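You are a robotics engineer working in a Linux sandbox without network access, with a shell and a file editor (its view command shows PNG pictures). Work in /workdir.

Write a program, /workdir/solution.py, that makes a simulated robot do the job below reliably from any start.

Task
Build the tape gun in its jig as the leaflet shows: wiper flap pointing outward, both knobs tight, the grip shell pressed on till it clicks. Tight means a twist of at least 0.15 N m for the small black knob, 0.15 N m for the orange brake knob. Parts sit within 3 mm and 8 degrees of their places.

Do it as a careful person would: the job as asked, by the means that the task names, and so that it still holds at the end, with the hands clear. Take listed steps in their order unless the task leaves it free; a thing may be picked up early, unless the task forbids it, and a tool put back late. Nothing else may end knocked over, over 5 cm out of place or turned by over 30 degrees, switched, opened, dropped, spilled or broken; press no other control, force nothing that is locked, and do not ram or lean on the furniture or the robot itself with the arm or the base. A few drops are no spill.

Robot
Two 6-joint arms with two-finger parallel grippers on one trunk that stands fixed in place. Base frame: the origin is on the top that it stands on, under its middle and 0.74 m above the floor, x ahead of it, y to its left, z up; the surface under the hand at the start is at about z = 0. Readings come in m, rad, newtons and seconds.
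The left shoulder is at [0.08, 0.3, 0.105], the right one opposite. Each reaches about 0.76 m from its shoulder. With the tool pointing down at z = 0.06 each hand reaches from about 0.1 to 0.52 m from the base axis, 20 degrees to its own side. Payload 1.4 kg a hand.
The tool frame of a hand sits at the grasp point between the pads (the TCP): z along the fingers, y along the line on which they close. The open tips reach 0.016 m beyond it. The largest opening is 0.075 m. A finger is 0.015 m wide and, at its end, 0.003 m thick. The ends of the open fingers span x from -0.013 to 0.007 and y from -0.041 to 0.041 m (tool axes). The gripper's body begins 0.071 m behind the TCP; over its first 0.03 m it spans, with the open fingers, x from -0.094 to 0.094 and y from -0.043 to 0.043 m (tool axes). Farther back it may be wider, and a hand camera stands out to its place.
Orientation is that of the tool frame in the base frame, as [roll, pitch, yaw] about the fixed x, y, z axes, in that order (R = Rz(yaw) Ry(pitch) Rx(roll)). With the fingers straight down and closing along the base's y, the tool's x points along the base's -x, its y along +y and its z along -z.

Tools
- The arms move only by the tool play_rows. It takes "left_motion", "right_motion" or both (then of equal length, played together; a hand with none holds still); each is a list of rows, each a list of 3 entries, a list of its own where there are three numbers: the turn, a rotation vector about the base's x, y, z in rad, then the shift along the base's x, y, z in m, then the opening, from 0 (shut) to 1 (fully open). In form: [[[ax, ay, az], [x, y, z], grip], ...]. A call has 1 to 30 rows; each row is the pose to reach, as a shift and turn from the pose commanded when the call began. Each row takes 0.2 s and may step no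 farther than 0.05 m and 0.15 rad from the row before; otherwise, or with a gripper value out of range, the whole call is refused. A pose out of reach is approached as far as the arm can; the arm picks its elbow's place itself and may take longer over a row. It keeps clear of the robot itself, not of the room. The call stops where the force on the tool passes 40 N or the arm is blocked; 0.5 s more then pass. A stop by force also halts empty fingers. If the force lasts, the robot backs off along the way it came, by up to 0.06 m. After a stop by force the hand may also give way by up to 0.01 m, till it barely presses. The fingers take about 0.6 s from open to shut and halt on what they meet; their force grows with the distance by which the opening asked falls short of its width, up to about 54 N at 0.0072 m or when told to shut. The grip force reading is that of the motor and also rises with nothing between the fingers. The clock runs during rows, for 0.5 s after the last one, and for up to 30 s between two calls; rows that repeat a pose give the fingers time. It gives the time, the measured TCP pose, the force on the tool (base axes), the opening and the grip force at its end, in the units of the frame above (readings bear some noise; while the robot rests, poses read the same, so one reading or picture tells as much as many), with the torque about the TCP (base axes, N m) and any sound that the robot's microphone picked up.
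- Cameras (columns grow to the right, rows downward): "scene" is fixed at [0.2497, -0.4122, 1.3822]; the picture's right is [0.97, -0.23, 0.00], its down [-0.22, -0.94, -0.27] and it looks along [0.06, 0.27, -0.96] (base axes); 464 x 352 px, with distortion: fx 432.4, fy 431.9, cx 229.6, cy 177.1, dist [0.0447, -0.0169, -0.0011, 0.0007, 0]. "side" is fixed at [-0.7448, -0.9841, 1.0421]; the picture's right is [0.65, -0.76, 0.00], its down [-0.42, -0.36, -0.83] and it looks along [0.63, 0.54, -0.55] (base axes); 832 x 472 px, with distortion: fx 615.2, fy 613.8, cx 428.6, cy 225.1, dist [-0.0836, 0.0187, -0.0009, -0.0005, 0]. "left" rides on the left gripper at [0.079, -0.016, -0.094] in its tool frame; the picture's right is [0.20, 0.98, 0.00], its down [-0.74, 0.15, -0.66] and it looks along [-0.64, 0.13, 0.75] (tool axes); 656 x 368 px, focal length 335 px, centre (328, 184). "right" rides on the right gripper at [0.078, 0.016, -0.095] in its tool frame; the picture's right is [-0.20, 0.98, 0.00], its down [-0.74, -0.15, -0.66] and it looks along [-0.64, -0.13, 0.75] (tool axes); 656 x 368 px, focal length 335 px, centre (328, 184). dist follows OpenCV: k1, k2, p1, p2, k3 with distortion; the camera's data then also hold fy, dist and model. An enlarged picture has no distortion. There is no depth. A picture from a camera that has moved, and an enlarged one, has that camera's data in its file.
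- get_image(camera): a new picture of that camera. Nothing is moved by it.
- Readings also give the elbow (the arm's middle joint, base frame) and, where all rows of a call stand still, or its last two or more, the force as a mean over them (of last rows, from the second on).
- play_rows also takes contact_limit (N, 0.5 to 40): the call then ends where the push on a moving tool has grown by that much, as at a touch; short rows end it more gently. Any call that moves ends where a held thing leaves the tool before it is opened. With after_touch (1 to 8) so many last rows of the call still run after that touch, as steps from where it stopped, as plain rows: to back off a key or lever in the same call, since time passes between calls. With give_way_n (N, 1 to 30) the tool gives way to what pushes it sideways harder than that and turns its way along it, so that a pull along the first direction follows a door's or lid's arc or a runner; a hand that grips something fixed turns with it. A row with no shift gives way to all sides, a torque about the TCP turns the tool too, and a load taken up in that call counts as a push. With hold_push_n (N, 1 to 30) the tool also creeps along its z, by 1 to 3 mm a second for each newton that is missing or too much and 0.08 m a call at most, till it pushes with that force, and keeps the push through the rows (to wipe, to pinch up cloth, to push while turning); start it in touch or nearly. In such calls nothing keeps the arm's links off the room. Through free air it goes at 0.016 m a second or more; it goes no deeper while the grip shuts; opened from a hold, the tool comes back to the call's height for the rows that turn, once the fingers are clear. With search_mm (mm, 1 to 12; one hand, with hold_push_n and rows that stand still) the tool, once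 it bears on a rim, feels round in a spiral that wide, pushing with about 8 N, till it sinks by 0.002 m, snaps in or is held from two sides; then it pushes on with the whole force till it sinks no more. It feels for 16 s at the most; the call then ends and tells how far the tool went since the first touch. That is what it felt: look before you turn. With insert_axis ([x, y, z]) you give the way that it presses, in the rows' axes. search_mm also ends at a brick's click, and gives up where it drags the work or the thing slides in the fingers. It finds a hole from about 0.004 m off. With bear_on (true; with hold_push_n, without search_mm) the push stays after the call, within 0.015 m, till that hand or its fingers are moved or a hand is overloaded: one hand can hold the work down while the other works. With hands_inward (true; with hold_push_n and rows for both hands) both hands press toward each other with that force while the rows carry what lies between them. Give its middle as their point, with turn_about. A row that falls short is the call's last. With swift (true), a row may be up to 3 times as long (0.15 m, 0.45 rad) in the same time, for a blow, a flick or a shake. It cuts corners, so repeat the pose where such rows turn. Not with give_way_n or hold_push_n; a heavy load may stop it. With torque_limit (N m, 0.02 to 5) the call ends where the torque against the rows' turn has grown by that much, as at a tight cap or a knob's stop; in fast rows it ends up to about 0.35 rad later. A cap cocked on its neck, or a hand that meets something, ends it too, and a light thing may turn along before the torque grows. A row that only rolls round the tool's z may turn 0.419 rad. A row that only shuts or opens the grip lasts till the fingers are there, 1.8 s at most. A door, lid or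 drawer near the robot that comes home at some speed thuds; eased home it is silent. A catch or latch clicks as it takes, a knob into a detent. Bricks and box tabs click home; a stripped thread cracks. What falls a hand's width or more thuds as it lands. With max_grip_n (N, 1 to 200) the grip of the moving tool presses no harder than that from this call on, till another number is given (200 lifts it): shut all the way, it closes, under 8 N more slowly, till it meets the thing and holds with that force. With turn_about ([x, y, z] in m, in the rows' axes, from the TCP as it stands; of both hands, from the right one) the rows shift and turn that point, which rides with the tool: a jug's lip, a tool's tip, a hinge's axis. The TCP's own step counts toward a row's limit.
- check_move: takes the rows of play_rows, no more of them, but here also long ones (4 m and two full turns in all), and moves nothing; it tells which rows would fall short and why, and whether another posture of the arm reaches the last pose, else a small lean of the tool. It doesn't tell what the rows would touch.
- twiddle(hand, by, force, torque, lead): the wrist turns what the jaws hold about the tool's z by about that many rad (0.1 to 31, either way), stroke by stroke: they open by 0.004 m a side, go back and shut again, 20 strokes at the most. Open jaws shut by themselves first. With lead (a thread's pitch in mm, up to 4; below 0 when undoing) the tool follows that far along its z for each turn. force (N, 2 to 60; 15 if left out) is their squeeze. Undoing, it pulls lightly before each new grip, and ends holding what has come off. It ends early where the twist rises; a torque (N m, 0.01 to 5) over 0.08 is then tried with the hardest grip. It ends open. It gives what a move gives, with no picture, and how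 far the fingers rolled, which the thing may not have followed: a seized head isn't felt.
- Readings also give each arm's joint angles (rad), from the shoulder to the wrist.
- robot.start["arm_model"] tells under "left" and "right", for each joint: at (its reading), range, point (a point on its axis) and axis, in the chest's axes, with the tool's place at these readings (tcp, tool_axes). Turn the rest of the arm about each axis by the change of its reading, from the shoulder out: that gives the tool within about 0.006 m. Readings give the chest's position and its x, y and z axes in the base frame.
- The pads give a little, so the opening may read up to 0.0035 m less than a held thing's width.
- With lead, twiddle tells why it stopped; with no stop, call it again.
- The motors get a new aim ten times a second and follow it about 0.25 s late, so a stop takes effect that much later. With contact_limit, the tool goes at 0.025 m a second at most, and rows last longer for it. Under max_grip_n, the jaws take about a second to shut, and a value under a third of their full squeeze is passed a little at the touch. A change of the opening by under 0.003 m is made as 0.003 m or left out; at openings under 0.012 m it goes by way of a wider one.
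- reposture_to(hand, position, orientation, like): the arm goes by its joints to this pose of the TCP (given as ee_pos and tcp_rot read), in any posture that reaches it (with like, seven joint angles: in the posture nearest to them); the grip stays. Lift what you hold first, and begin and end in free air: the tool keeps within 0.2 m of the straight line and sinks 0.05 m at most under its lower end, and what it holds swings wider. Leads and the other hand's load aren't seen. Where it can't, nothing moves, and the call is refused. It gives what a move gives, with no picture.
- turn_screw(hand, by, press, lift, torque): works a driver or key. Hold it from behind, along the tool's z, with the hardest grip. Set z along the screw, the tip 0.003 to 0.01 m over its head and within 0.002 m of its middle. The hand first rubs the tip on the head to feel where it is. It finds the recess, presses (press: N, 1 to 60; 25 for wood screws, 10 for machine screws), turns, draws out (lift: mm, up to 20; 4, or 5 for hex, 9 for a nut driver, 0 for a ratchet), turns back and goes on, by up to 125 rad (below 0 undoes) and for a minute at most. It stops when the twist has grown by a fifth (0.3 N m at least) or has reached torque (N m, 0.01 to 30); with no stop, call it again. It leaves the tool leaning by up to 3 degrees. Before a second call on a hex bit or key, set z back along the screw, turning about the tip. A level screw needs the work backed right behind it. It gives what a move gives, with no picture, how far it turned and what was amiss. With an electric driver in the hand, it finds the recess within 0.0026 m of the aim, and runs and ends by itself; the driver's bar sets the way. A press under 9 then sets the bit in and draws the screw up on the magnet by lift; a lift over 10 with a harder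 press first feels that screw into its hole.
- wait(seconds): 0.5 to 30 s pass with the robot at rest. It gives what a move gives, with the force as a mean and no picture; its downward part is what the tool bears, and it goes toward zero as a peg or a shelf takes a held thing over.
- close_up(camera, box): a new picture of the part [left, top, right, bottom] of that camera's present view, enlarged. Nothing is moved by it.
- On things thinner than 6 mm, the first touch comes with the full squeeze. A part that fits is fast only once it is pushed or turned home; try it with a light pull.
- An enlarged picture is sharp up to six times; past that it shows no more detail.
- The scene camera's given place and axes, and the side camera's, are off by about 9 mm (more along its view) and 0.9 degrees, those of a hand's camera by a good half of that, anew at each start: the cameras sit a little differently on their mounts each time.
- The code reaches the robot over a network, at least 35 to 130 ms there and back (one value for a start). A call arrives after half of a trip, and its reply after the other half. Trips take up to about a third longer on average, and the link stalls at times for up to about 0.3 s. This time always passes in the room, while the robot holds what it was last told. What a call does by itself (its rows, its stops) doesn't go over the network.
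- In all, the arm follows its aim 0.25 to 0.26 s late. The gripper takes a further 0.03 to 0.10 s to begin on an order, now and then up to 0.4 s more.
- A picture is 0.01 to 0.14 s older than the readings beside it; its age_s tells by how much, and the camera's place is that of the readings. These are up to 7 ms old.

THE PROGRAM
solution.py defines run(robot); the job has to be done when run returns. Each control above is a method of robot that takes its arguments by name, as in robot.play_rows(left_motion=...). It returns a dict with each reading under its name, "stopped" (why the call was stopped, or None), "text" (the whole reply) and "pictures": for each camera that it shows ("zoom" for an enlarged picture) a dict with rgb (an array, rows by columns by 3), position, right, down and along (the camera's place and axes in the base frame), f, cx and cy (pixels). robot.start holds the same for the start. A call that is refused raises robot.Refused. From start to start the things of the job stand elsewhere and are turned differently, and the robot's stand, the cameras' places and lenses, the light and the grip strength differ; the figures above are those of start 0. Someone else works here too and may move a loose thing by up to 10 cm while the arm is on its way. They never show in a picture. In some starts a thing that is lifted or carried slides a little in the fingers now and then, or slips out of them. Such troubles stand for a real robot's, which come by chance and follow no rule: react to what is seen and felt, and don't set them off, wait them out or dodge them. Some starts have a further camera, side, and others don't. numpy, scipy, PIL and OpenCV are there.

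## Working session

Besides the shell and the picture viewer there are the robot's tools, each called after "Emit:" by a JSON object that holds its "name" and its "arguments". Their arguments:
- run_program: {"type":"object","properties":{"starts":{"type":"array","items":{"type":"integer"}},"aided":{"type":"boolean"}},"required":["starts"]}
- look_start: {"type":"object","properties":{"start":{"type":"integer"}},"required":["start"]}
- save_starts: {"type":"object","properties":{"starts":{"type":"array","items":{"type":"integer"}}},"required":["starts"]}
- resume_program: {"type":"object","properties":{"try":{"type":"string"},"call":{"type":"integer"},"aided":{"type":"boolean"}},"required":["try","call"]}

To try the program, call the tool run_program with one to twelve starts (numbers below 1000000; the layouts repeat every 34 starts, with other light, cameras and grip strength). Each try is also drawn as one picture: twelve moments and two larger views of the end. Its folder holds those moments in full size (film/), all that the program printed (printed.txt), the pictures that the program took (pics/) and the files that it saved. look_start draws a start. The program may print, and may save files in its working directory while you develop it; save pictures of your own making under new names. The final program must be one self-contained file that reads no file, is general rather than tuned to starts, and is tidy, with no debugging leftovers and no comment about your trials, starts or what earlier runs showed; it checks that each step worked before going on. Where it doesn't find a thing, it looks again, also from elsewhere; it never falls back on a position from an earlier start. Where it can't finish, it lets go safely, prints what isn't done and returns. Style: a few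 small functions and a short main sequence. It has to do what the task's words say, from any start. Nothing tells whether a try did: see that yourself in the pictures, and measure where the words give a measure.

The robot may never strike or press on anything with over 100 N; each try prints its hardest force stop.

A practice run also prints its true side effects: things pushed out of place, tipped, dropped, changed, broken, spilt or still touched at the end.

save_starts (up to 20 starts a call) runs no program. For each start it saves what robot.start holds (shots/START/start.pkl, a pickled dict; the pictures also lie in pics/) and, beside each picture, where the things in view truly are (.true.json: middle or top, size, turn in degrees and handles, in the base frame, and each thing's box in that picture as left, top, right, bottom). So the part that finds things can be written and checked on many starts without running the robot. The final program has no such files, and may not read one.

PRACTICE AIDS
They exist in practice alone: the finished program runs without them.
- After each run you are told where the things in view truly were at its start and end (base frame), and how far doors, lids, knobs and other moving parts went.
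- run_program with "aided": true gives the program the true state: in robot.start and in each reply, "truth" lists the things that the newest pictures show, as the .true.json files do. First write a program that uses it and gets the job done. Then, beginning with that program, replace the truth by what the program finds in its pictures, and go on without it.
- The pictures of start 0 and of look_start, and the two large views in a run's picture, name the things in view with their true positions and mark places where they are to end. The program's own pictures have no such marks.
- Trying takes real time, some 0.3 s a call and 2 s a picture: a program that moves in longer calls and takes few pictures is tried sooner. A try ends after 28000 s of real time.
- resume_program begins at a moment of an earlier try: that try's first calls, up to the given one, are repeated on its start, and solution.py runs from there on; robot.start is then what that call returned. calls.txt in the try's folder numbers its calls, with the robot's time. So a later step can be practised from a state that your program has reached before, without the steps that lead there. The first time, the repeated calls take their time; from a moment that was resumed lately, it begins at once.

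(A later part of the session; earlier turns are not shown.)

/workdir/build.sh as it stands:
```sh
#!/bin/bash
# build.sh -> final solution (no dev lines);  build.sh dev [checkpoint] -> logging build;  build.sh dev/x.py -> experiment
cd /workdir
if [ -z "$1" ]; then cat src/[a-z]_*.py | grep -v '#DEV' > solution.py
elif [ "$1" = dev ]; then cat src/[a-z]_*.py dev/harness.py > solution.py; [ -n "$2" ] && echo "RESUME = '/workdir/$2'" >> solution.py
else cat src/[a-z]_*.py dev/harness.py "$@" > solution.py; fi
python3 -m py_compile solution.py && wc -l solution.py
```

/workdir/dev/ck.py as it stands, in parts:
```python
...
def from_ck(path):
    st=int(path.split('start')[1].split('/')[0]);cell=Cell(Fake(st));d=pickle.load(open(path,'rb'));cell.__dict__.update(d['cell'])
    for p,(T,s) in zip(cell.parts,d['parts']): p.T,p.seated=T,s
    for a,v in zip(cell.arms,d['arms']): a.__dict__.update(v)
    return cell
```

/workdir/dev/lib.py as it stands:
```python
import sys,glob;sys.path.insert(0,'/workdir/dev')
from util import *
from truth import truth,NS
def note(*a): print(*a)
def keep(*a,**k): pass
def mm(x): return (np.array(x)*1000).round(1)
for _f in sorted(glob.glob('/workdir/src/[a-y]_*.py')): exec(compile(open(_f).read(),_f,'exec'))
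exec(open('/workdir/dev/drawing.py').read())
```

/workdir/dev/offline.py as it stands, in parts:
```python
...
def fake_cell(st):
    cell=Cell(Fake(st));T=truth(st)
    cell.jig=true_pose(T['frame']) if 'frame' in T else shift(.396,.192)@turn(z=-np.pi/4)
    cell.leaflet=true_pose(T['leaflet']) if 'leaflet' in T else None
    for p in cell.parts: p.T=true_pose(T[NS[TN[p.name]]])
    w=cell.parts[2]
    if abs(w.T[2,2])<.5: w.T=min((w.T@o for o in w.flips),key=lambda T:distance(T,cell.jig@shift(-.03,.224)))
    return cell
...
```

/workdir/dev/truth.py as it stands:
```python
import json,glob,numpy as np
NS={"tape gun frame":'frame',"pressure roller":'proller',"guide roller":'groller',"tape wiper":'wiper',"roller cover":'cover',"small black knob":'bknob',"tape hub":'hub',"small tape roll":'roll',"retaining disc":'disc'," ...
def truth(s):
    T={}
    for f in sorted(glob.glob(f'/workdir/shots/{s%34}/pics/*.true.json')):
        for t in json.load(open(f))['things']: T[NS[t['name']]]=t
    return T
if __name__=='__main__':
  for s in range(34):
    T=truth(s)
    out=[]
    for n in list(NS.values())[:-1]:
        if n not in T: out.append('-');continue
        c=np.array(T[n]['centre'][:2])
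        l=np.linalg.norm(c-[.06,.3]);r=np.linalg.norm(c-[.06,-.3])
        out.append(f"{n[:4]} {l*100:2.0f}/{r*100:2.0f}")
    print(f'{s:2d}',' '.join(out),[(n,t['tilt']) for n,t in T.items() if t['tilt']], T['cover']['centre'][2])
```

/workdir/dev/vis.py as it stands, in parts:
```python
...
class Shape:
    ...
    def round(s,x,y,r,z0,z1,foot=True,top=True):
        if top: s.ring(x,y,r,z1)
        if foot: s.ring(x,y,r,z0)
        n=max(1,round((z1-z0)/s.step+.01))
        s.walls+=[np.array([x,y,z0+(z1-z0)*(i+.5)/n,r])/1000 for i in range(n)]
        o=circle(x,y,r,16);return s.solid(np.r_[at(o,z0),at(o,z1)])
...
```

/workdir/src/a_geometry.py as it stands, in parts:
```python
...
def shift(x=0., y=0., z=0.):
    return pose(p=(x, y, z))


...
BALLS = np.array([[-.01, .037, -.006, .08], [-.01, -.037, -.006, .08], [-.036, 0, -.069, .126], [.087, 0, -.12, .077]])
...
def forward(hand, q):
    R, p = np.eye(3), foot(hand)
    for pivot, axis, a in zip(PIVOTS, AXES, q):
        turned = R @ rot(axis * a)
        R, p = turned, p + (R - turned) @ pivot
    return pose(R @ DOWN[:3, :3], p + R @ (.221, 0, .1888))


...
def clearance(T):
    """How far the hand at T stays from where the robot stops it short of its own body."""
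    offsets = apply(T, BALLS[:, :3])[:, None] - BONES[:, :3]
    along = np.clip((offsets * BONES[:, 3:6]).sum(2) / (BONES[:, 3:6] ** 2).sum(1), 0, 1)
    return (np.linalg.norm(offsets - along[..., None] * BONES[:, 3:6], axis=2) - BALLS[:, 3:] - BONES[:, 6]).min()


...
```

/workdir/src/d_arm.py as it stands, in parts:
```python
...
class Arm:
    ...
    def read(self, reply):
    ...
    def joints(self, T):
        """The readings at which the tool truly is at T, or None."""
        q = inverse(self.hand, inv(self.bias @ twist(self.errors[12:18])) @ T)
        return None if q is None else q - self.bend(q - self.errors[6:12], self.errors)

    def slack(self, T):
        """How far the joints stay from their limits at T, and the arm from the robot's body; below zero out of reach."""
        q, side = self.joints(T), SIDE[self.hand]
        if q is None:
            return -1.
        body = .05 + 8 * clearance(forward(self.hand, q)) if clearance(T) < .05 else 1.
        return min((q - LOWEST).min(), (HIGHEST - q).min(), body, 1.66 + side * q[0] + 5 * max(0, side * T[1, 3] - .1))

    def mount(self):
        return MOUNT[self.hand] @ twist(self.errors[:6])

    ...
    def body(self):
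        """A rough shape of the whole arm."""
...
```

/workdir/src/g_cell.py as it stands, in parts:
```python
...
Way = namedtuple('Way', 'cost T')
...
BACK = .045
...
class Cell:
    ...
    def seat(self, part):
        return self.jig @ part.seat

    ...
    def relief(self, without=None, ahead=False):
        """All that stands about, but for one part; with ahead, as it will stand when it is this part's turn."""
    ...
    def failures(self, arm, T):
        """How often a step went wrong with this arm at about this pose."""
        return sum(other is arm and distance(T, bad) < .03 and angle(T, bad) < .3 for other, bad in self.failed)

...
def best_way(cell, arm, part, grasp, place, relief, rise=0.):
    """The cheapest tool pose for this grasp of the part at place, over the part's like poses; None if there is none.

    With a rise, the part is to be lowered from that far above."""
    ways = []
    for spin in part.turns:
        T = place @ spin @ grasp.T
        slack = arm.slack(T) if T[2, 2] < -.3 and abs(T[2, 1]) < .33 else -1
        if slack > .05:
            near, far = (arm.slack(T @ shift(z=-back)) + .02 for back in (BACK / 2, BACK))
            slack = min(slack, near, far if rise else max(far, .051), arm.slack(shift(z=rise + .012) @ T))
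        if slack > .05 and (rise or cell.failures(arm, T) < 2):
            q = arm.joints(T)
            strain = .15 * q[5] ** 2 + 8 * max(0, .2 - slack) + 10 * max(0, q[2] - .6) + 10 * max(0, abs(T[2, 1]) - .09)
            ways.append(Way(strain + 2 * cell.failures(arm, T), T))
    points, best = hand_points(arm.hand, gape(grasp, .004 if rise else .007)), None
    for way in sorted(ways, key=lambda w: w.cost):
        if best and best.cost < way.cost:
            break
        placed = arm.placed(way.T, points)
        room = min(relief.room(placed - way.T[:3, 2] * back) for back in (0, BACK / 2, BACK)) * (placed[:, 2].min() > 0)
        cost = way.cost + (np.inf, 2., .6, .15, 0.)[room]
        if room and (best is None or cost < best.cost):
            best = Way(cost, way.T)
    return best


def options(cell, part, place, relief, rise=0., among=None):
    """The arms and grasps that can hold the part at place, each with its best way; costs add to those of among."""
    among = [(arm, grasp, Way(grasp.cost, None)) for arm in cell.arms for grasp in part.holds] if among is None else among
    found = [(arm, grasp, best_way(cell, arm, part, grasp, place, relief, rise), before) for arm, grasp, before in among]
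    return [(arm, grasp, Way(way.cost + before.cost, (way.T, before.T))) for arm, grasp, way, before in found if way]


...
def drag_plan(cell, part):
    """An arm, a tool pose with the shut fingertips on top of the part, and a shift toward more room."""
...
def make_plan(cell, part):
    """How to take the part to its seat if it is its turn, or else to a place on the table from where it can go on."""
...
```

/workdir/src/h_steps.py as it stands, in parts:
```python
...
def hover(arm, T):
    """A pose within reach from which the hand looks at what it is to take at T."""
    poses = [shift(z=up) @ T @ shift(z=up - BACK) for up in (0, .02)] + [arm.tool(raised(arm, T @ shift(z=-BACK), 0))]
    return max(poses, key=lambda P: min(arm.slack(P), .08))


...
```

```bash
cd /workdir && cat dev/plans.py dev/offline.py dev/ck.py; diff <(cat src/[a-z]_*.py | grep -v '#DEV') ck/final_a.py
```

```text
exec(open('/workdir/dev/offline.py').read())
import time
for st in map(int,sys.argv[1:]):
    cell=fake_cell(st);out=[];t=time.time()
    for part in cell.parts:
        if abs(part.T[2,2])<.5 and st!=13: part.T[2,3]=.008
    for i,part in enumerate(cell.parts):
        s=''
        for o in cell.parts[i+1:]:
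            if hemmed_in(cell,o):
                try: p=make_plan(cell,o);o.T=p.relay;s+='[%s %.1f]'%(o.name,p.cost)
                except Trouble: s+='[%s NONE]'%o.name
        try:
            for k in range(4):
                p=make_plan(cell,part);s+='%s%.1f'%(p.arm.hand[0],p.cost)
                if p.relay is None: break
                part.T=p.relay;s+='>'
        except Trouble as e: s+='NONE:'+part.name
        part.T=cell.seat(part);part.seated=True
        if 'knob' in part.name:
            try: arm,arc=knob_arc(cell,part);s+='(%s%d %.0f°)'%(arm.hand[0],len(arc),np.degrees(np.arccos(-arc[0][2,2])))
            except Trouble: s+='(NOARC)'
        out.append(s)
    print(st,' '.join(out),'%.0fs'%(time.time()-t),flush=True)
exec(open('/workdir/dev/lib.py').read())
class Fake:
    def __init__(s,st): s.start=pickle.load(open(f'/workdir/shots/{st if st<40 else st%34}/start.pkl','rb'))
def fake_cell(st):
    cell=Cell(Fake(st));T=truth(st)
    cell.jig=true_pose(T['frame']) if 'frame' in T else shift(.396,.192)@turn(z=-np.pi/4)
    cell.leaflet=true_pose(T['leaflet']) if 'leaflet' in T else None
    for p in cell.parts: p.T=true_pose(T[NS[TN[p.name]]])
    w=cell.parts[2]
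    if abs(w.T[2,2])<.5: w.T=min((w.T@o for o in w.flips),key=lambda T:distance(T,cell.jig@shift(-.03,.224)))
    return cell
def load_scene(run,k=1):
    d=pickle.load(open(run+'/scene%d.pkl'%k,'rb'))
    for p in d['tiles']: p['rgb']=cv2.imdecode(p['png'],1)
    f=Fake.__new__(Fake);f.start=d['reading']
    return top_view(d['tiles']),Cell(f)
def shot_scene(st):
    c=fake_cell(st);p=dict(c.robot.start['pictures']['scene'])
    K=np.array([[p['f'],0,p['cx']-.5],[0,p['fy'],p['cy']-.5],[0,0,1]]);K2=K.copy();K2[1,1]=p['f']
    p['rgb']=cv2.undistort(p['rgb'],K,np.array(p['dist']),None,K2)
    return top_view([p]),[a.q for a in c.arms]
def mkphoto(d):
    p=Photo(dict(rgb=cv2.imdecode(d['png'],1),f=d['f'],cx=d['centre'][0]+.5,cy=d['centre'][1]+.5,right=(1,0,0),down=(0,1,0),along=(0,0,1),position=(0,0,0)));p.zoom=d['zoom'];return p
def hovers(name=None):
    for f in sorted(glob.glob('/workdir/runs/025_*/hover.pkl')):
        for h in pickle.load(open(f,'rb')):
            if name in (None,h['name']): h['run']=f.split('/')[-2];yield h
lut=np.zeros((256,3),np.uint8)
for k,v in {0:(120,100,70),1:(200,170,100),2:(255,255,0),4:(255,128,0),8:(255,0,0),16:(0,200,100),32:(255,255,255),64:(128,128,140),128:(0,0,0)}.items(): lut[k]=v
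def saved_fits(pattern='029_*',tags=None):
    for run in sorted(glob.glob('/workdir/runs/'+pattern)):
        last=None
        for f in sorted(glob.glob(run+'/fits/*.pkl')):
            d=pickle.load(open(f,'rb'))
            if d['tag'] not in('jig','held'): last=d['tag']
            d['part']=last;d['id']=run.split('start')[1]+':'+str(int(f[-7:-4]))
            if d['tag']!='jig' and (tags is None or last in tags):
                cs=[]
                for solids,T,g in d['covers']:
                    s=Shape()
                    for c in solids: s.hull(c*1000)
                    cs.append((s,T,g))
                d['covers']=cs;yield d
def replays(pattern='029_*',tags=None):
    """saved fits together with their base photo"""
    logs={}
    for d in saved_fits(pattern,tags):
        st,k=d['id'].split(':');run=glob.glob('/workdir/runs/'+pattern.split('_')[0]+'_start'+st)[0]
        if run not in logs:
            import re
            logs[run]=(loadlog(run),{int(m[2]):int(m[1]) for m in re.finditer(r'\[(\d+)\]\s+fit (\d+)',open(run+'/log.txt').read())})
        log,ns=logs[run];n=ns[int(k)]
        e=[e for e in log if e['call']=='get_image' and e['n']<=n and e['kw']['camera']!='scene'][-1]
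        d['photo']=Photo(loadpic(e['file']));d['zoomed']=mkphoto(d)
        if d['tag']=='held':
            d['view']=d['covers'][0][1];d['held']=inv(twist(np.array(d['kw']['d'])))@inv(d['view'])@d['T']
        yield d
exec(open('/workdir/dev/offline.py').read())
def from_ck(path):
    st=int(path.split('start')[1].split('/')[0]);cell=Cell(Fake(st));d=pickle.load(open(path,'rb'));cell.__dict__.update(d['cell'])
    for p,(T,s) in zip(cell.parts,d['parts']): p.T,p.seated=T,s
    for a,v in zip(cell.arms,d['arms']): a.__dict__.update(v)
    return cell
102,105d101
< # Balls round the hand (middle, radius) and bones in the feet, the trunk and the mast (start, length, radius).
< BALLS = np.array([[-.01, .037, -.006, .08], [-.01, -.037, -.006, .08], [-.036, 0, -.069, .126], [.087, 0, -.12, .077]])
< BONES = np.array([bone for y in (.3, -.3) for bone in ([.065, y, 0, 0, 0, .12, 0], [.06, y - .07, .032, 0, .14, 0, -.017])] +
<                  [[0, 0, 0, 0, 0, .06, -.012], [-.058, 0, .1, -.082, 0, .4, -.012]])
138,144d133
< def clearance(T):
<     """How far the hand at T stays from where the robot stops it short of its own body."""
<     offsets = apply(T, BALLS[:, :3])[:, None] - BONES[:, :3]
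<     along = np.clip((offsets * BONES[:, 3:6]).sum(2) / (BONES[:, 3:6] ** 2).sum(1), 0, 1)
<     return (np.linalg.norm(offsets - along[..., None] * BONES[:, 3:6], axis=2) - BALLS[:, 3:] - BONES[:, 6]).min()
< 
< 
561c550
<         """How far the joints stay from their limits at T, and the arm from the robot's body; below zero out of reach."""
---
>         """How far the joints stay from their limits at T, and the arm from the trunk; below zero out of reach."""
565,566c554
<         body = .05 + 8 * clearance(forward(self.hand, q)) if clearance(T) < .05 else 1.
<         return min((q - LOWEST).min(), (HIGHEST - q).min(), body, 1.66 + side * q[0] + 5 * max(0, side * T[1, 3] - .1))
---
>         return min((q - LOWEST).min(), (HIGHEST - q).min(), 1.66 + side * q[0] + 5 * max(0, side * T[1, 3] - .1))
1064c1052
<             lack += max(0, min(4, 1 + int(away / .008)) - room) ** 2 + (clearance(T) < min(.01, away / 4 - .01))
---
>             lack += max(0, min(4, 1 + int(away / .008)) - room) ** 2
1087c1075
<     if reply['stopped'] not in (None, 'out of reach') or distance(arm.tool(), goal) > .025 or angle(arm.tool(), goal) > .2:
---
>     if reply['stopped'] or distance(arm.tool(), goal) > .025:
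1191c1179
<         if slack > .05 and (rise or cell.failures(arm, T) < 2):
---
>         if slack > .05:
1579,1584d1566
< def hover(arm, T):
<     """A pose within reach from which the hand looks at what it is to take at T."""
<     poses = [shift(z=up) @ T @ shift(z=up - BACK) for up in (0, .02)] + [arm.tool(raised(arm, T @ shift(z=-BACK), 0))]
<     return max(poses, key=lambda P: min(arm.slack(P), .08))
< 
< 
1592c1574
<         travel(cell, arm, hover(arm, plan.source))
---
>         travel(cell, arm, arm.tool(raised(arm, plan.source @ shift(z=-BACK), 0)))
```

```bash
cd /workdir && ./build.sh dev && cat > /tmp/t15.py <<'E'
exec(open('/workdir/dev/offline.py').read())
import time
cell=fake_cell(15)
for part in cell.parts:
    if abs(part.T[2,2])<.5: part.T[2,3]=.008
for i,part in enumerate(cell.parts[:2]):
    part.T=cell.seat(part);part.seated=True
w=cell.parts[2]
print(w.T.round(3), cell.jig.round(3))
now=cell.relief(w)
def show(tag):
    o=options(cell,w,w.T,now)
    print(tag,len(o))
    for arm,g,way in sorted(o,key=lambda x:x[2].cost)[:12]:
        T=way.T[0]
        print(arm.hand,'%.1f'%way.cost,g.seats,T[:3,3].round(3),T[:3,2].round(2),'clr %.3f %.3f'%(clearance(T),clearance(T@shift(z=-BACK))),arm.joints(T).round(2))
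show('with')
B=BALLS.copy()
BALLS[:,3]-=1
show('without')
p=make_plan(cell,w);print(p.cost,p.arm.hand,p.source.round(3),p.goal.round(3),p.relay)
BALLS[:]=B
print('clr',clearance(p.source),clearance(p.source@shift(z=-BACK/2)),clearance(p.source@shift(z=-BACK)),clearance(p.goal))
try: print(drag_plan(cell,w)[1:])
except Trouble as e: print(e)
E
python3 /tmp/t15.py; cat dev/lib.py | head -20; cat dev/selffit*.py | head -120
```

```text
2031 solution.py
[[ 0.326 -0.946  0.     0.149]
 [ 0.946  0.326  0.     0.24 ]
 [ 0.     0.     1.     0.   ]
 [ 0.     0.     0.     1.   ]] [[1.    0.    0.    0.344]
 [0.    1.    0.    0.116]
 [0.    0.    1.    0.   ]
 [0.    0.    0.    1.   ]]
with 0
without 4
left 4.5 True [0.148 0.239 0.029] [ 0.11  0.32 -0.94] clr 0.987 0.998 [-1.22 -0.22  0.94 -0.47  0.22 -0.65]
left 4.7 True [0.148 0.239 0.041] [ 0.11  0.32 -0.94] clr 0.988 1.004 [-1.22 -0.25  0.91 -0.4   0.22 -0.65]
left 6.4 True [0.148 0.24  0.029] [ 0.06  0.16 -0.98] clr 0.987 0.998 [-1.1  -0.4   0.98 -0.48  0.12 -0.79]
left 6.5 True [0.148 0.24  0.041] [ 0.06  0.16 -0.98] clr 0.989 0.998 [-1.1  -0.42  0.94 -0.42  0.12 -0.79]
6.808610623921892 left [[ 0.306  0.946  0.111  0.148]
 [ 0.888 -0.326  0.323  0.239]
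 [ 0.342  0.    -0.94   0.029]
 [ 0.     0.     0.     1.   ]] [[-0.858 -0.407 -0.312  0.181]
 [-0.382  0.914 -0.139  0.   ]
 [ 0.342  0.    -0.94   0.029]
 [ 0.     0.     0.     1.   ]] [[-0.9135  0.4067  0.      0.18  ]
 [-0.4067 -0.9135  0.      0.    ]
 [ 0.      0.      1.      0.    ]
 [ 0.      0.      0.      1.    ]]
clr -0.013478367327847428 -0.011844517891440726 -0.002135320728064355 0.11258146146564202
(array([[-0.9933, -0.0592,  0.0997,  0.1463],
       [-0.0589,  0.9982,  0.0059,  0.2344],
       [-0.0998,  0.    , -0.995 ,  0.0649],
       [ 0.    ,  0.    ,  0.    ,  1.    ]]), array([-0.0285, -0.1063,  0.    ]))
import sys,glob;sys.path.insert(0,'/workdir/dev')
from util import *
from truth import truth,NS
def note(*a): print(*a)
def keep(*a,**k): pass
def mm(x): return (np.array(x)*1000).round(1)
for _f in sorted(glob.glob('/workdir/src/[a-y]_*.py')): exec(compile(open(_f).read(),_f,'exec'))
exec(open('/workdir/dev/drawing.py').read())
exec(open('/workdir/dev/offline.py').read())
import re
cell=fake_cell(0);A={a.hand:a for a in cell.arms}
for a in cell.arms: a.bend=lambda q,e:np.zeros(6)
D=[]
for st in 36,37:
    for h,T,q,room,r in pickle.load(open('/workdir/runs/041_start%d/self.pkl'%st,'rb')):
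        if 'short' in r and not ("robot's body" in r and '5 (' in r and 'no clear posture' in r): continue
        m=re.search(r'short by ([\d.]+) m',r)
        D.append(dict(h=h,T=T,q=q,room=room,bad='short' in r,own=np.linalg.norm((T[:3,3]-foot(h))[:2])<.261 and np.linalg.norm(T[:2,3])>.2,by=float(m[1]) if m else 0))
def links(h,q):
    R,p=np.eye(3),foot(h);out=[]
    for pivot,axis,a in zip(PIVOTS,AXES,q):
        out.append(p+R@pivot);t=R@rot(axis*a);R,p=t,p+(R-t)@pivot
    return out
def seg(P,a,b):
    t=np.clip((P-a)@(b-a)/((b-a)@(b-a)),0,1);return np.linalg.norm(P-a-t[:,None]*(b-a),axis=1)
for d in D:
    a=A[d['h']];d['fing']=apply(d['T'],hand_points(d['h'],JAWS)[:2*len(FINGER)]);d['palm']=apply(d['T'],PALM[d['h']]);d['wr']=apply(a.wrist(d['T']),WRIST_SKIN);d['L']=links(d['h'],d['q'])
    d['all']=np.vstack([d['fing'],d['palm'],d['wr']])
def best(x,y):
    o=np.argsort(x);x,y=x[o],y[o];err=np.cumsum(~y)+y.sum()-np.cumsum(y);i=err.argmin();return int(err[i]),round(float(x[i]),4),round(float(np.sort(x[y])[-3]),4)
if __name__=='__main__':
    O=[d for d in D if d['own']];y=np.array([d['bad'] for d in O]);print(len(O),y.sum())
    for H in .06,.08,.1,.12,.14,.17:
        x=np.array([seg(d['all'],foot(d['h']),foot(d['h'])+(0,0,H)).min() for d in O]);print('column',H,best(x,y))
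        for k in .3,.6,1:
            x2=np.array([seg(d['all'],d['L'][1],d['L'][1]+k*(d['L'][2]-d['L'][1])).min() for d in O]);print('   +upper',k,[best(np.minimum(x,x2+c),y) for c in (0,.015,.03)])
__name__='x';exec(open('/workdir/dev/selffit.py').read())
from scipy.optimize import minimize
O=[d for d in D if d['own']];y=np.array([d['bad'] for d in O])
M=lambda d:np.diag([1,SIDE[d['h']],1,1])
Ts=np.array([M(d)@d['T']@M(d) for d in O]);Ts[:,:3,3]-=foot('left')
def dist(x):
    S=x[5:].reshape(-1,4);P=Ts[:,:3,:3]@S[:,:3].T+Ts[:,:3,3:]
    a=np.sqrt((P[:,0]-x[4])**2+P[:,1]**2+(P[:,2]-np.clip(P[:,2],0,x[0]))**2)-S[:,3]
    b=np.sqrt(P[:,0]**2+(P[:,1]-np.clip(P[:,1],-x[1],x[1]))**2+(P[:,2]-x[2])**2)-S[:,3]-x[3]
    return np.c_[a,b]
def loss(x,t):
    d=dist(x);m=-t*np.log(np.exp(-d/t).sum(1)+1e-300);return np.logaddexp(0,np.where(y,m,-m)/t).mean()*t*100+1e-2*((x-x0)**2).sum()
for S in [[0,0,-.01,.08],[-.04,0,-.08,.1],[.08,0,-.1,.09]],[[0,.03,0,.07],[0,-.03,0,.07],[-.06,0,-.08,.09],[.08,0,-.1,.09],[-.03,0,-.15,.09]]:
    x0=np.r_[.1,.08,.01,0,0,np.ravel(S)];x=x0
    for t in .006,.003,.0015: x=minimize(loss,x,args=(t,),method='BFGS',options=dict(maxiter=150)).x
    m=dist(x).min(1);print('errors',((m<0)!=y).sum(),'worst bad',np.sort(m[y])[-6:].round(3),'worst ok',np.sort(m[~y])[:6].round(3));print(x[:5].round(3),x[5:].reshape(-1,4).round(3),np.bincount(dist(x).argmin(1)[y]))
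P=np.array([(d['all']-foot(d['h'])) for d in O]).astype(np.float32)
for H in .08,.11:
  a=np.sqrt(P[...,0]**2+P[...,1]**2+(P[...,2]-np.clip(P[...,2],0,H))**2).min(1)
  for L in .06,.08,.1,.12:
    b=np.sqrt(P[...,0]**2+(P[...,1]-np.clip(P[...,1],-L,L))**2+(P[...,2]-.01)**2).min(1)
    print(H,L,[best(np.minimum(a,b+c),y) for c in (-.01,0,.01)])
__name__='x';exec(open('/workdir/dev/selffit.py').read())
from scipy.optimize import minimize
O=[d for d in D if not d['own']];y=np.array([d['bad'] for d in O]);print(len(O),y.sum())
M=lambda d:np.diag([1,SIDE[d['h']],1,1])
Ts=np.array([M(d)@d['T']@M(d) for d in O])
S=np.array([[-.01,.04,-.008,.08],[-.01,-.033,-.004,.08],[-.036,0,-.069,.126],[.087,-.017,-.12,.074]])
H=(Ts[:,:3,:3]@S[:,:3].T+Ts[:,:3,3:]).transpose(0,2,1)
L=np.array([np.array(d['L'])*(1,SIDE[d['h']],1) for d in O])
F=np.stack([L[:,2]+(L[:,3]-L[:,2])*t for t in np.linspace(0,1,9)]+[L[:,4],(L[:,4]+H[:,2])/2],1)
def sg(P,a,b):
    a,b=np.array(a,float),np.array(b,float);t=np.clip((P-a)@(b-a)/((b-a)@(b-a)),0,1);return np.linalg.norm(P-a-t[...,None]*(b-a),axis=-1)
feet=np.min([np.minimum(sg(H,(.065,s,0),(.065,s,.12)),sg(H,(.06,s-.07,.032),(.06,s+.07,.032))+.017)-S[:,3] for s in (.3,-.3)],0).min(1)
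def dist(x):
    return np.c_[feet,(sg(H,(x[0],0,0),(x[0],0,x[1]))-S[:,3]-x[2]).min(1),(sg(H,(x[3],0,.1),(x[4],0,.5))-S[:,3]-x[5]).min(1),
      (sg(F[:,:9],(x[3],0,.1),(x[4],0,.5))-x[6]).min(1),(sg(F[:,9:],(x[3],0,.1),(x[4],0,.5))-x[7]).min(1)]
def loss(x,t):
    d=dist(x);m=-t*np.log(np.exp(-d/t).sum(1)+1e-300);return np.logaddexp(0,np.where(y,m,-m)/t).mean()*t*100+1e-2*((x-x0)**2).sum()
x=x0=np.r_[0,.1,0,0,-.144,-.03,.07,.07]
for t in .006,.003,.0015: x=minimize(loss,x,args=(t,),method='BFGS').x
m=dist(x).min(1);print('errors',((m<0)!=y).sum(),'worst bad',np.sort(m[y])[-10:].round(3),'worst ok',np.sort(m[~y])[:6].round(3));print(x.round(3),np.bincount(dist(x).argmin(1)[y]))
q1=np.array([-d['q'][0]*SIDE[d['h']] for d in O]);m2=dist(x)[:,:2].min(1)
for lo in np.arange(1.3,2.,.05):
    k=(q1>=lo)&(q1<lo+.05)&(m2>0);print('%.2f %d/%d'%(lo,y[k].sum(),k.sum()),end='; ')
```

```bash
cd /workdir && for d in runs/*; do n=${d##*start}; if [ $((n % 34)) = 15 ]; then echo $d; fi; done; f=$(ls -d runs/*_start151 | tail -1); grep -n -A14 "wiper " $f/log.txt | head -70
```

```text
runs/035_start151
14:[30] found wiper 0.94 [147.6 245.8   0. ] 1.0
15-[34]    fit 1 jig share 0.79 n 991 d [2.3 1.8 6.3]
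16-[36]    fit 2 jig share 0.85 n 888 d [1.1 1.1 0.9]
17-[38]    fit 3 jig share 0.78 n 907 d [-0.2 -0.3 -0.8]
18-[40]    fit 4 jig share 0.83 n 777 d [ 0.1 -0.1 -0.1]
19-[42]    fit 5 jig share 0.80 n 838 d [0.6 0.5 0.3]
20-[44]    fit 6 jig share 0.75 n 920 d [ 0.2 -1.  -0.4]
21-[46]    fit 7 jig share 0.75 n 903 d [-1.   0.5 -0. ]
22-[48]    fit 8 jig share 0.79 n 777 d [ 0.3 -0.   0.3]
23-[50]    fit 9 jig share 0.78 n 753 d [-1.2 -0.8 -1. ]
24-[52]    fit 10 jig share 0.80 n 814 d [ 0.7 -0.3  0.2]
25-[56]    fit 11 jig share 0.74 n 868 d [-3.6 18.3 10.8]
26-[58]    fit 12 jig share 0.80 n 681 d [-0.5 -0.6 -1.2]
27-[60]    fit 13 jig share 0.78 n 911 d [-0.  -0.2  0.5]
28-[62]    fit 14 jig share 0.76 n 905 d [-0.1 -0.8  0. ]
--
118:[344] wiper left cost 7.4 relay [ 0.1089  0.3242 -0.9397] [-0.3125 -0.1391 -0.9397]
119:[350]    fit 53 wiper share 0.83 n 251 d [ 0.1 -1.2 -0.9] z [   4.6   -6.7 1000. ]
120-[355]    shut 15.4 [ 0.1  0.  -0.3 -0.1 -1.2 -0.9] [-0.1  0.7 -0.3]
121-[360]    fit 54 held share 0.88 n 181 d [-0.4  0.2 -1.1 -3.  -7.6 -0.4]
122-[362]    put [-0.2  0.1 -1.1  6.   9.7 -3.1] [ 3.  -2.7  2.9]
123:[379] wiper left cost 1.1  [ 0.  0. -1.] [-0. -0. -1.]
124:[384]    fit 55 wiper share 0.88 n 337 d [-3.3  1.  -0.5] z [   7.    -2.4 1000. ]
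125-[389]    shut 15.4 [ 0.4 -1.1 -0.3 -1.  -1.1 -0.4] [0.3 0.4 0.9]
126:[392] DROP wiper [120.   20.   97.5] [-0.8981 -0.0263  0.439 ]
127:[394] TROUBLE the wiper was dropped for practice
128:[406] found wiper 0.88 [165.2 114.2   7.9] 0.0
129-[410]    fit 56 jig share 0.72 n 320 d [ 1.  -0.3  0.2]
130-[411]    lies {0: (0.84, 354), 1: (0.35, 204)}
131:[412]    fit 57 wiper share 0.85 n 362 d [0.  0.  0.1] z [ -28.9 -999.4   20.9]
132:[412] wiper right cost 5.2 relay [ 0.0275  0.6261 -0.7792] [ 0.7618 -0.0801 -0.6428]
133:[416]    fit 58 wiper share 0.72 n 257 d [ 1.1  0.9 -1. ] z [ -32.5 -999.5    4.8]
134-[421]    shut 42.9 [-0.5 -0.3  0.3 -0.8  2.5 -0.5] [-0.3 -0.5  1.2]
135-[426]    fit 59 held share 0.89 n 208 d [ 0.4 -0.3  0.8 -8.3 -2.2  6.5]
136-[428]    put [ 1.2 -0.2  0.5  6.5 17.5 -3. ] [ 0.3 -1.6  1. ]
137-[431]    stopped: out of reach
138-[433]    stopped: out of reach
139-[433]    travel lack 3
140:[446] wiper left cost 0.8  [ 0.  0. -1.] [-0. -0. -1.]
141:[451]    fit 60 wiper share 0.82 n 331 d [-0.2 -1.9  0.3] z [   6.5    5.6 1000. ]
142-[456]    shut 15.4 [-0.7  0.5 -0.3  0.5  1.1  4.9] [ 0.6 -0.4  0. ]
143-[460]    fit 61 held share 0.87 n 268 d [  0.5   0.2   4.   -1.4 -78.7  -2.4]
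144-[460]    fit 62 jig share 0.71 n 492 d [-0.2 -0.5  0.1]
145-[460]    off [ 0.5 -0.2] tool [  2.3  -0.4  -3.2  -5.8 -78.7   3.5]
146-[463]    fit 63 held share 0.87 n 265 d [-0.   0.   0.   0.4 -0.5  0.1]
147-[463]    fit 64 jig share 0.74 n 490 d [0.5 0.4 0.3]
148-[463]    off [-0.2  0.6] tool [ 0.1  0.5  0.6 -2.6  3.6 -0.4]
149-[464]    in [ 0.2  0.8 43. ] [-0.4  0.7 -0.5]
150-[465]    down 0 [ 0.4  0.6 26.4] [-1.1  0.7 -0.6]
151-[466]    down 0 [ 0.7  0.  10.6] [ 0.5 -0.6  0.2]
152-[467]    down 0 [ 2.  -1.1 -0.1] [0.1 0.3 2.2]
153-[471]    fit 65 jig share 0.76 n 627 d [-0.  -0.6 -0.4]
154:[472]    fit 66 wiper share 0.88 n 315 d [ 0.3 -0.   0.2] z [  -1.4   -0.8 1000. ]
155-[472]    placed [0.3 0.2 9.6] true [0. 0. 0.] yaw 0.0 tilt 0
156:[472] checkpoint on wiper real 1009
157:[472] checkpoint done wiper real 1009
158-[483] cover left cost 1.8  [-0. -0. -1.] [-0. -0. -1.]
159-[487]    fit 67 cover share 0.92 n 369 d [ 1.5 -1.1  0.9] z [  -1.    -6.6 1000. ]
160-[492]    shut 54.9 [ 1.8 -1.5 -0.4  0.3  2.8 -0.5] [-0.3  0.1  1. ]
161-[495] DROP cover [120.  -40.   99.6] [-0.0493  0.965   0.2574]
162-[497] TROUBLE the cover was dropped for practice
163-[509] found cover 0.8 [181.2 -98.2  -0. ] 1.0
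164-[513]    fit 68 jig share 0.74 n 160 d [0.4 1.  0.6]
165-[514]    lies {1: (0.77, 391), -1: (0.9, 376)}
166-[515]    fit 69 cover share 0.89 n 379 d [0.1 0.  0.1] z [  37.4   21.6 -999.1]
167-[515] cover right cost 15.7 relay [-0.3976  0.5965 -0.6972] [-0.7673  0.443  -0.4636]
168-[522]    fit 70 cover share 0.85 n 277 d [0.4 2.  1.5] z [  41.    29.  -998.7]
169-[528]    fit 71 jig share 0.75 n 168 d [0.4 0.5 0.5]
170-[529]    lies {1: (0.76, 399), -1: (0.9, 381)}
171-[530]    fit 72 cover share 0.90 n 386 d [ 0.1  0.1 -0.1] z [  39.    22.9 -999. ]
```

```bash
cd /workdir && python3 - <<'E'
import sys;sys.path.insert(0,'dev');from edit import *
sub('src/d_arm.py',"body = .05 + 8 * clearance(forward(self.hand, q)) if clearance(T) < .05 else 1.","body = .19 + 8 * clearance(forward(self.hand, q)) if clearance(T) < .05 else 1.")
sub('src/d_arm.py',"""    def mount(self):""","""    def pinch(self, T):
        \"\"\"A cost for the risk that the robot stops the open hand short of T, so near is it to its body.\"\"\"
        return 150 * max(0, .01 - clearance(forward(self.hand, self.joints(T)))) if clearance(T) < .05 else 0.

    def mount(self):""")
sub('src/g_cell.py',"ways.append(Way(strain + 2 * cell.failures(arm, T), T))","ways.append(Way(strain + arm.pinch(T) + 2 * cell.failures(arm, T), T))")
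sub('src/h_steps.py',"return max(poses, key=lambda P: min(arm.slack(P), .08))","return min(poses, key=lambda P: arm.pinch(P) + 20 * max(0, .06 - arm.slack(P)) if arm.slack(P) > 0 else np.inf)")
E
cat src/g_survey.py | sed -n 1,170p; nproc
```

```text
# ---------------------------------------------------------------- looking about

def scene_view(robot):
    """A top view of the table, put together from enlarged pictures of the scene camera."""
    pictures = [robot.get_image(camera='scene')['pictures']['scene']]
    size = np.tile(pictures[0]['rgb'].shape[1::-1], 2)
    for u in 0, .32, .64:
        for v in 0, .32, .64:
            box = (np.array([u, v, u + .36, v + .36]) * size).round().astype(int).tolist()
            pictures.append(robot.close_up(camera='scene', box=box)['pictures']['zoom'])
    keep_scene(pictures)  #DEV
    return top_view(pictures)


def hand_view(arm):
    photo = arm.photo()
    (cx, cy), (right, down, along, position) = photo.centre + .5, arm.camera()[:3].T
    return top_view([dict(rgb=photo.rgb, f=photo.f, cx=cx, cy=cy, right=right, down=down, along=along, position=position)])


def find_leaflet(photo, codes, jig):
    """The pose of the leaflet's lower edge: the side of the largest white sheet that faces the jig."""
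    outlines = lambda mask: cv2.findContours(mask, cv2.RETR_EXTERNAL, cv2.CHAIN_APPROX_NONE)[0]
    white = cv2.morphologyEx(np.uint8(codes == CODE['white']), cv2.MORPH_CLOSE, np.ones((9, 9)))
    white = cv2.drawContours(white, outlines(white), -1, 1, cv2.FILLED)
    core = cv2.morphologyEx(white, cv2.MORPH_OPEN, np.ones((61, 61)))
    sheet = max(outlines(white & cv2.dilate(core, np.ones((31, 31)))), key=cv2.contourArea, default=())
    if len(sheet) < 600:
        return None
    points = apply(photo.T, at((sheet[:, 0] - photo.centre) / 1000, photo.T[2, 3]))
    best = 0, None
    for a in np.arange(-.5, .5, .005):
        T = jig @ turn(z=a)
        x, y, _ = apply(inv(T), points).T
        edge = abs(x - np.percentile(x, 8)) < .002
        best = max(best, (edge.sum(), T @ shift(x[edge].mean(), (y[edge].min() + y[edge].max()) / 2)), key=lambda b: b[0])
    note('leaflet', best[0])  #DEV
    return best[1] if best[0] > 300 else None


def blank_robot(cell, photo, codes):
    """Takes out the blobs where the robot stands, if they are large or run out of the picture; others may be parts."""
    rest = codes.copy()
    for shape in [arm.body() for arm in cell.arms] + [ROBOT]:
        blank(photo, rest, shape, np.eye(4), 'neutral', 30)
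    outside = cv2.dilate(np.uint8(~photo.rgb.any(2)), np.ones((11, 11)), borderValue=1)
    _, labels, stats, _ = cv2.connectedComponentsWithStats(np.uint8(codes & CODE['neutral'] > 0) | outside)
    np.copyto(codes, rest, where=stats[labels, cv2.CC_STAT_AREA] > 4500)
    blank(photo, codes, Shape().block(rect(-400, -50, -1000, 1000), 0, 1), np.eye(4), 'any', 1)


def find_fixtures(cell, photo, codes):
    """Finds the jig and the leaflet where they are not yet known."""
    if cell.jig is None:
        score, T = best_match(photo, codes, JIG, 'dark', spun([np.eye(4)], 60))
        note('jig', round(score, 2))  #DEV
        if score > .6:
            cell.jig = refined(photo, JIG, refined(photo, JIG, T).T).T
    if cell.jig is not None and cell.leaflet is None:
        cell.leaflet = find_leaflet(photo, codes, cell.jig)


def blank_fixtures(cell, photo, codes, sought, fresh=False):
    """Leaves only what the room and the parts that are not sought do not explain; on the jig, also what is fresh."""
    kept = codes * fresh
    blank(photo, codes, JIG, cell.jig, 'neutral', 3)
    blank(photo, codes, REST, cell.jig, 'amber', 3)
    codes |= kept
    blank(photo, codes, Shape().block(rect(440, 900, -1000, 1000), 0, 1), cell.jig, 'any', 1)
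    if cell.leaflet is not None:
        blank(photo, codes, STAND, cell.leaflet, 'any', 4)
    for part in cell.parts:
        if part.T is not None and part not in sought:
            blank(photo, codes, part.shape, part.T, 'any', 5)


def floor_under(cell, part, point):
    """The height at which a part rests near this point: on the rest, the jig's base or the table."""
    point = apply(inv(cell.jig), np.r_[point[:2], .004])[None]
    return (.015 if part.name == 'cover' else .008) if REST.contains(point)[0] else .0115 * BASE.contains(point)[0]


def find_parts(cell, photo, codes, parts):
    """Looks for these parts, the clearest first; one that shows where it is known to be keeps its pose."""
    def search(part):
        doubt = lambda T: .25 * sum(np.linalg.norm(apply(T, part.skin.mean(0)) - p) < .02 for p in part.missed_at)
        lies = part.lies if part.upset or part.flips[1:] else part.upright
        return best_match(photo, codes, part.shape, part.colour, lies, lambda p: floor_under(cell, part, p), doubt)

    matches = {part: search(part) for part in parts}
    while matches:
        part = max(matches, key=lambda p: matches[p][0] - .3 * ('roller' in p.name))
        score, T = matches.pop(part)
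        if score < (part.least_score if part.T is None else .7):
            continue
        T = max((refined(photo, part.shape, T @ guise) for guise in part.guises[:3]), key=lambda f: f.share).T
        if abs(T[2, 2]) < .5:  # What has toppled off the rest lies with its foot toward it.
            T = min((T @ over for over in part.flips), key=lambda T: distance(T, cell.jig @ shift(-.03, .224)))
        if part.T is None or np.linalg.norm(part.middle() - apply(T, part.skin.mean(0))) > .018:
            note('found', part.name, round(score, 2), mm(T[:3, 3]), round(T[2, 2], 1))  #DEV
            part.T = T
        blank(photo, codes, part.shape, T, 'any', 2)
        matches.update({p: search(p) for p, (_, place) in matches.items()
                        if CODE[p.colour] & CODE[part.colour] or place is not None and distance(place, T) < .1})


def changed(photo, before):
    """Where two top views of the scene camera differ."""
    ratio = cv2.blur(np.log((photo.rgb + np.float32(12)) / (before.rgb + np.float32(12))), (3, 3))
    return abs(ratio - np.median(ratio[photo.rgb.any(2)][::9], axis=0)).max(2) > .3


def take_in(cell, photo, parts, before=None):
    """Finds these parts in a top view; also on the jig, where the view differs from the one before."""
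    codes = colour_codes(photo.rgb)
    blank_robot(cell, photo, codes)
    find_fixtures(cell, photo, codes)
    if cell.jig is not None:
        blank_fixtures(cell, photo, codes, parts, before is not None and changed(photo, before))
        find_parts(cell, photo, codes, parts)


def survey(cell):
    """Brings the places of the loose parts up to date, with the arms parked in turn elsewhere while something is missing."""
    loose = [part for part in cell.parts if not part.seated]
    upset = any(part.upset for part in loose)
    for parking in PARKINGS:
        for arm in cell.arms:
            park(cell, arm, parking)
        photo = scene_view(cell.robot)
        take_in(cell, photo, loose, cell.calm if upset else None)
        if not upset and parking == PARKINGS[0]:
            cell.calm = photo
        if cell.leaflet is not None and all(part.T is not None for part in loose):
            return
    if cell.leaflet is None:
        raise Trouble('the jig and its leaflet are not in view')


def viewpoints(cell, point, ranges):
    """Up to two arms and tool poses from which a hand camera looks at this point, from one of these ranges and from different sides."""
    arms, found = sorted(cell.arms, key=lambda arm: abs(np.linalg.norm(point - foot(arm.hand)) - .33)), []
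    for far, tilt, swing, arm in product(ranges, (.1, .45, .8), (.6, -.6, 0, 1.3, -1.3, 1.9, -1.9), arms):
        out = point - foot(arm.hand)
        T = aimed(point, np.arctan2(out[1], out[0]) + swing, tilt)
        T[:3, 3] += point - apply(T @ arm.mount(), np.array([0, -.27 * far, far]))
        if len(found) < 2 and all(angle(T, other) > .8 for _, other in found) and cell.is_free(arm, T):
            found.append((arm, T))
    return found


def search_by_hand(cell, parts):
    """Looks over the table with the hand cameras, from the robot outward, till these parts show."""
    for x, y in product((.15, .32, .49), np.linspace(-.63, .63, 8)):
        missing = [part for part in parts if part.T is None]
        for arm, T in viewpoints(cell, np.array([x, y, 0]), (.3, .25, .36))[:1] if missing else ():
            arm.jaws(JAWS)
            travel(cell, arm, T)
            take_in(cell, hand_view(arm), missing)


2
```

```bash
cd /workdir && (python3 dev/plans.py $(seq 0 2 33) > /tmp/p0.txt 2>&1 &) ; timeout 560 python3 dev/plans.py $(seq 1 2 33) > /tmp/p1.txt 2>&1; sleep 10; cat /tmp/p0.txt /tmp/p1.txt | sort -n
```

```text
0 l0.8 r0.4 l1.2 r1.5 r1.2(r31 0°) r0.4 r0.4 r1.3 l0.7(r24 10°) r1.1 7s
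1 l0.5 l0.3 r1.3 l2.8>l1.2 l1.1(l31 0°) l0.4 r1.4 r2.6 l0.5(l25 10°) r0.9 11s
2 l2.2 r0.3 r0.9 r1.2 r0.8(r31 0°) r1.0 r1.1 r0.8 r2.0(r31 0°) r1.5 6s
3 l1.5 r2.3 l2.0>r0.8 r1.5 r0.9(r31 0°) r0.2 r0.3 r0.8 r0.5(r31 10°) r3.7 9s
4 r0.5 r0.3 r0.9 r1.5 r0.8(r31 0°) r0.5 r3.7 r1.0 r0.3(r28 10°) r4.6>r1.0 13s
5 l0.5 l0.3 l2.5>r1.3 l2.8>l1.1 l1.1(l31 0°) l0.5 r1.4 l2.5 l0.6(l25 10°) r0.9 13s
6 r0.4 r1.5 r4.4>r5.8>r0.9 r1.5 r1.3(r31 0°) r0.3 r0.3 r1.5 l1.5(r28 10°) r1.0 9s
7 l0.3 r0.4 l1.7 r2.6 l0.8(r26 10°) r2.1 r0.7 l2.5 r1.4(r21 20°) r0.9 6s
8 r1.0 r3.5 l2.5>r0.8 r1.1 r0.8(r31 0°) r0.2 r0.3 r0.8 r3.7(r31 10°) r1.8 11s
9 l0.3 l0.3 l0.9 l1.3 l2.5(l31 0°) l0.2 l0.3 l2.8 l0.4(l31 0°) l1.5 5s
10 l0.4 l0.3 l1.6 r3.4 r1.0(l31 0°) l0.2 r0.7 l2.5 r0.7(l26 10°) r1.0 9s
11 l0.3 l0.3 l2.8>r1.3 l2.8>l1.2 l1.1(l31 0°) l1.0 r1.9 l0.8 l0.4(l25 10°) r1.0 13s
12 l3.3 l5.4>l0.4 l1.3 l1.8 l2.2(l29 10°) l0.5 l1.0 l1.1 l0.7(l23 20°) r1.6 9s
13 l0.5 l0.4 l6.2>l6.6>l1.5 l2.8>l1.1 r1.3(l31 0°) l0.4 l0.4 l2.8 r1.4(l25 10°) r0.9 14s
14 l0.9 l0.3 l1.2 l2.8>l1.2 l0.8(l31 0°) r1.2 l0.3 r2.8 l0.7(l31 0°) l1.0 9s
15 r1.3 l0.3 l10.6>l1.1 l1.9 l2.0(l31 0°) l0.2 l0.7 l2.0 l1.3(l31 0°) r1.2 6s
16 r1.0 r1.9 r5.1>r6.6>l2.7 r1.4 l1.3(r31 0°) r0.4 r1.3 r2.3 r0.5(r24 10°) r1.2 11s
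17 [grip shell 2.8]l1.0 r1.5 r1.5 r1.5 r1.1(r31 0°) r0.2 r0.3 r0.8 r0.3(r28 10°) r1.0 11s
18 l2.4 l1.2 l2.6>l1.0 l1.3 r3.9>l0.8(l31 0°) l0.2 r1.5>l0.3 l0.8 l0.3(l31 0°) l1.1 9s
19 l0.5 l0.3 l1.3 l1.9 l0.8(l31 0°) l0.2 l0.3 l2.9 l2.1(l31 0°) r1.3 8s
20 l0.5 l0.7 l2.3 l1.9 l2.5(l31 0°) l2.0 l2.4 l0.8 l0.3(l31 0°) r1.2 4s
21 l1.4 l0.7 r0.9 r2.7 r1.3(r26 10°) r0.6 r0.7 r1.2 l0.7(r21 20°) r1.2 6s
22 l0.8 l0.7 l1.0 r4.0 l1.0(r26 10°) r0.6 l0.8 r1.2 r0.7(r21 20°) r1.0 5s
23 l1.2 r1.2 l1.0 l2.9>l1.2 l0.8(l31 0°) l0.2 r1.4 r3.8 l1.3(l25 10°) r2.4 9s
24 l0.3 l0.9 r1.9 r2.6 r1.3(r26 10°) r0.6 r0.7 r2.2 r1.0(r21 20°) r1.0 5s
25 r0.7 r0.5 l1.2 r1.9 r1.2(r31 0°) r0.2 r0.3 r1.5 r1.4(r30 10°) r1.1 11s
26 l0.3 l1.2 l3.6 l2.8>l1.2 l1.5(l31 0°) r1.0 l0.7 r2.6 l1.0(l25 10°) l2.6 8s
27 l0.3 l0.7 r2.3>l0.9 l1.9 l1.3(l31 0°) l0.2 l2.1 l1.2 l1.3(l31 0°) r1.7 9s
28 l0.3 l0.7 l2.8>r1.2 r2.6 r0.8(r26 10°) r0.6 r0.7 r1.2 l4.4(r21 20°) r1.1 10s
29 l0.3 l0.3 r4.0 l2.8>l1.2 l0.8(l31 0°) l0.2 l1.4 l2.5 r1.3(l25 10°) r0.9 10s
30 l0.6 l0.3 l2.1 l1.3 l0.9(l31 0°) l0.2 l0.7 l2.5 l0.3(l31 0°) l2.8 4s
31 r0.4 r0.3 r0.8 r1.2 l1.4(r31 0°) r0.2 r0.3 r0.8 r0.3(r31 10°) r4.0 6s
32 l0.4 r0.5 r1.2 r1.8 r0.8(l31 0°) r3.3 r0.3 r1.5 r0.6(r30 10°) r1.1 8s
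33 r0.4 r1.1 r1.7 r1.2 r2.8(r31 0°) r0.2 r1.0 r0.8 r0.3(r31 0°) r1.3 7s
```

```bash
cd /workdir && ls runs/040_start212/*.pkl; grep -n "orange\|TROUBLE" runs/040_start212/log.txt | head -30; cat > /tmp/t212.py <<'E'
exec(open('/workdir/dev/ck.py').read())
cell=from_ck('runs/040_start212/ck_done_retaining_disc.pkl')
w=cell.parts[8]
print(w.T.round(3), cell.jig.round(3), fake_cell(8).parts[8].T[:3,3])
for k in range(8):
    try: p=make_plan(cell,w)
    except Trouble as e:
        print(e)
        try: print(drag_plan(cell,w)[1:])
        except Trouble as e: print(e)
        break
    H=hover(p.arm,p.source)
    print('%.1f'%p.cost,p.arm.hand,p.source[:3,3].round(3),p.source[:3,2].round(2),p.relay is not None,'clr %.3f hover %.3f'%(clearance(forward(p.arm.hand,p.arm.joints(p.source))),clearance(forward(p.arm.hand,p.arm.joints(H)))),p.arm.joints(p.source).round(2))
    cell.failed.append((p.arm,p.source))
E
python3 /tmp/t212.py
```

```text
runs/040_start212/ck_done_black_knob.pkl
runs/040_start212/ck_done_cover.pkl
runs/040_start212/ck_done_grip_shell.pkl
runs/040_start212/ck_done_guide_roller.pkl
runs/040_start212/ck_done_hub.pkl
runs/040_start212/ck_done_orange_knob.pkl
runs/040_start212/ck_done_pressure_roller.pkl
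runs/040_start212/ck_done_retaining_disc.pkl
runs/040_start212/ck_done_tape_roll.pkl
runs/040_start212/ck_done_wiper.pkl
runs/040_start212/ck_on_black_knob.pkl
runs/040_start212/ck_on_cover.pkl
runs/040_start212/ck_on_grip_shell.pkl
runs/040_start212/ck_on_guide_roller.pkl
runs/040_start212/ck_on_hub.pkl
runs/040_start212/ck_on_orange_knob.pkl
runs/040_start212/ck_on_pressure_roller.pkl
runs/040_start212/ck_on_retaining_disc.pkl
runs/040_start212/ck_on_tape_roll.pkl
runs/040_start212/ck_on_wiper.pkl
runs/040_start212/ck_ready.pkl
runs/040_start212/scene1.pkl
runs/040_start212/scene10.pkl
runs/040_start212/scene11.pkl
runs/040_start212/scene12.pkl
runs/040_start212/scene2.pkl
runs/040_start212/scene3.pkl
runs/040_start212/scene4.pkl
runs/040_start212/scene5.pkl
runs/040_start212/scene6.pkl
runs/040_start212/scene7.pkl
runs/040_start212/scene8.pkl
runs/040_start212/scene9.pkl
11:[18] found orange knob 0.86 [ 237.1 -257.6   -0. ] 1.0
230:[515] orange knob right cost 8.7  [ 0.4532 -0.2112 -0.866 ] [ 0.4309  0.2536 -0.866 ]
231:[519]    fit 100 orange knob share 0.85 n 216 d [ 0.4 -0.7  0. ] z [  -0.8    2.9 1000. ]
232:[519] orange knob right cost 10.2  [ 0.5767 -0.2874 -0.7647] [ 0.554  0.326 -0.766]
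233:[523]    fit 101 orange knob share 0.73 n 217 d [0.6 0.6 0.1] z [  -3.7   -1.3 1000. ]
249:[547]    fit 106 orange knob share 0.75 n 212 d [ 0.5 -0.3 -0.7] z [   1.2    0.8 1000. ]
251:[547] checkpoint on orange knob real 1543
269:[625]    fit 109 orange knob share 0.78 n 217 d [ 0.2  0.  -0.5] z [ -9.7   5.4 999.9]
271:[625] checkpoint done orange knob real 1932
[[ 0.996 -0.087  0.     0.237]
 [ 0.087  0.996 -0.    -0.258]
 [-0.     0.     1.    -0.   ]
 [ 0.     0.     0.     1.   ]] [[ 1.    -0.008  0.     0.35 ]
 [ 0.008  1.    -0.    -0.216]
 [-0.     0.     1.     0.   ]
 [ 0.     0.     0.     1.   ]] [ 0.231 -0.274  0.   ]
8.8 right [ 0.233 -0.256  0.02 ] [ 0.45 -0.21 -0.87] False clr 0.009 hover 0.017 [ 0.35 -0.68  1.13 -0.86 -0.33 -0.73]
10.8 right [ 0.233 -0.256  0.02 ] [ 0.45 -0.21 -0.87] False clr 0.009 hover 0.017 [ 0.35 -0.68  1.13 -0.86 -0.33 -0.73]
13.8 right [ 0.234 -0.256  0.02 ] [ 0.31 -0.14 -0.94] False clr -0.007 hover -0.012 [ 0.74 -0.71  1.23 -0.67 -0.28  1.97]
15.8 right [ 0.234 -0.256  0.02 ] [ 0.31 -0.14 -0.94] False clr -0.007 hover -0.012 [ 0.74 -0.71  1.23 -0.67 -0.28  1.97]
no grasp takes the orange knob to its place
(array([[-0.5975, -0.7996,  0.06  ,  0.2339],
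       [-0.7956,  0.6005,  0.0798, -0.2609],
       [-0.0998,  0.    , -0.995 ,  0.0299],
       [ 0.    ,  0.    ,  0.    ,  1.    ]]), array([-0.  , -0.11,  0.  ]))
```

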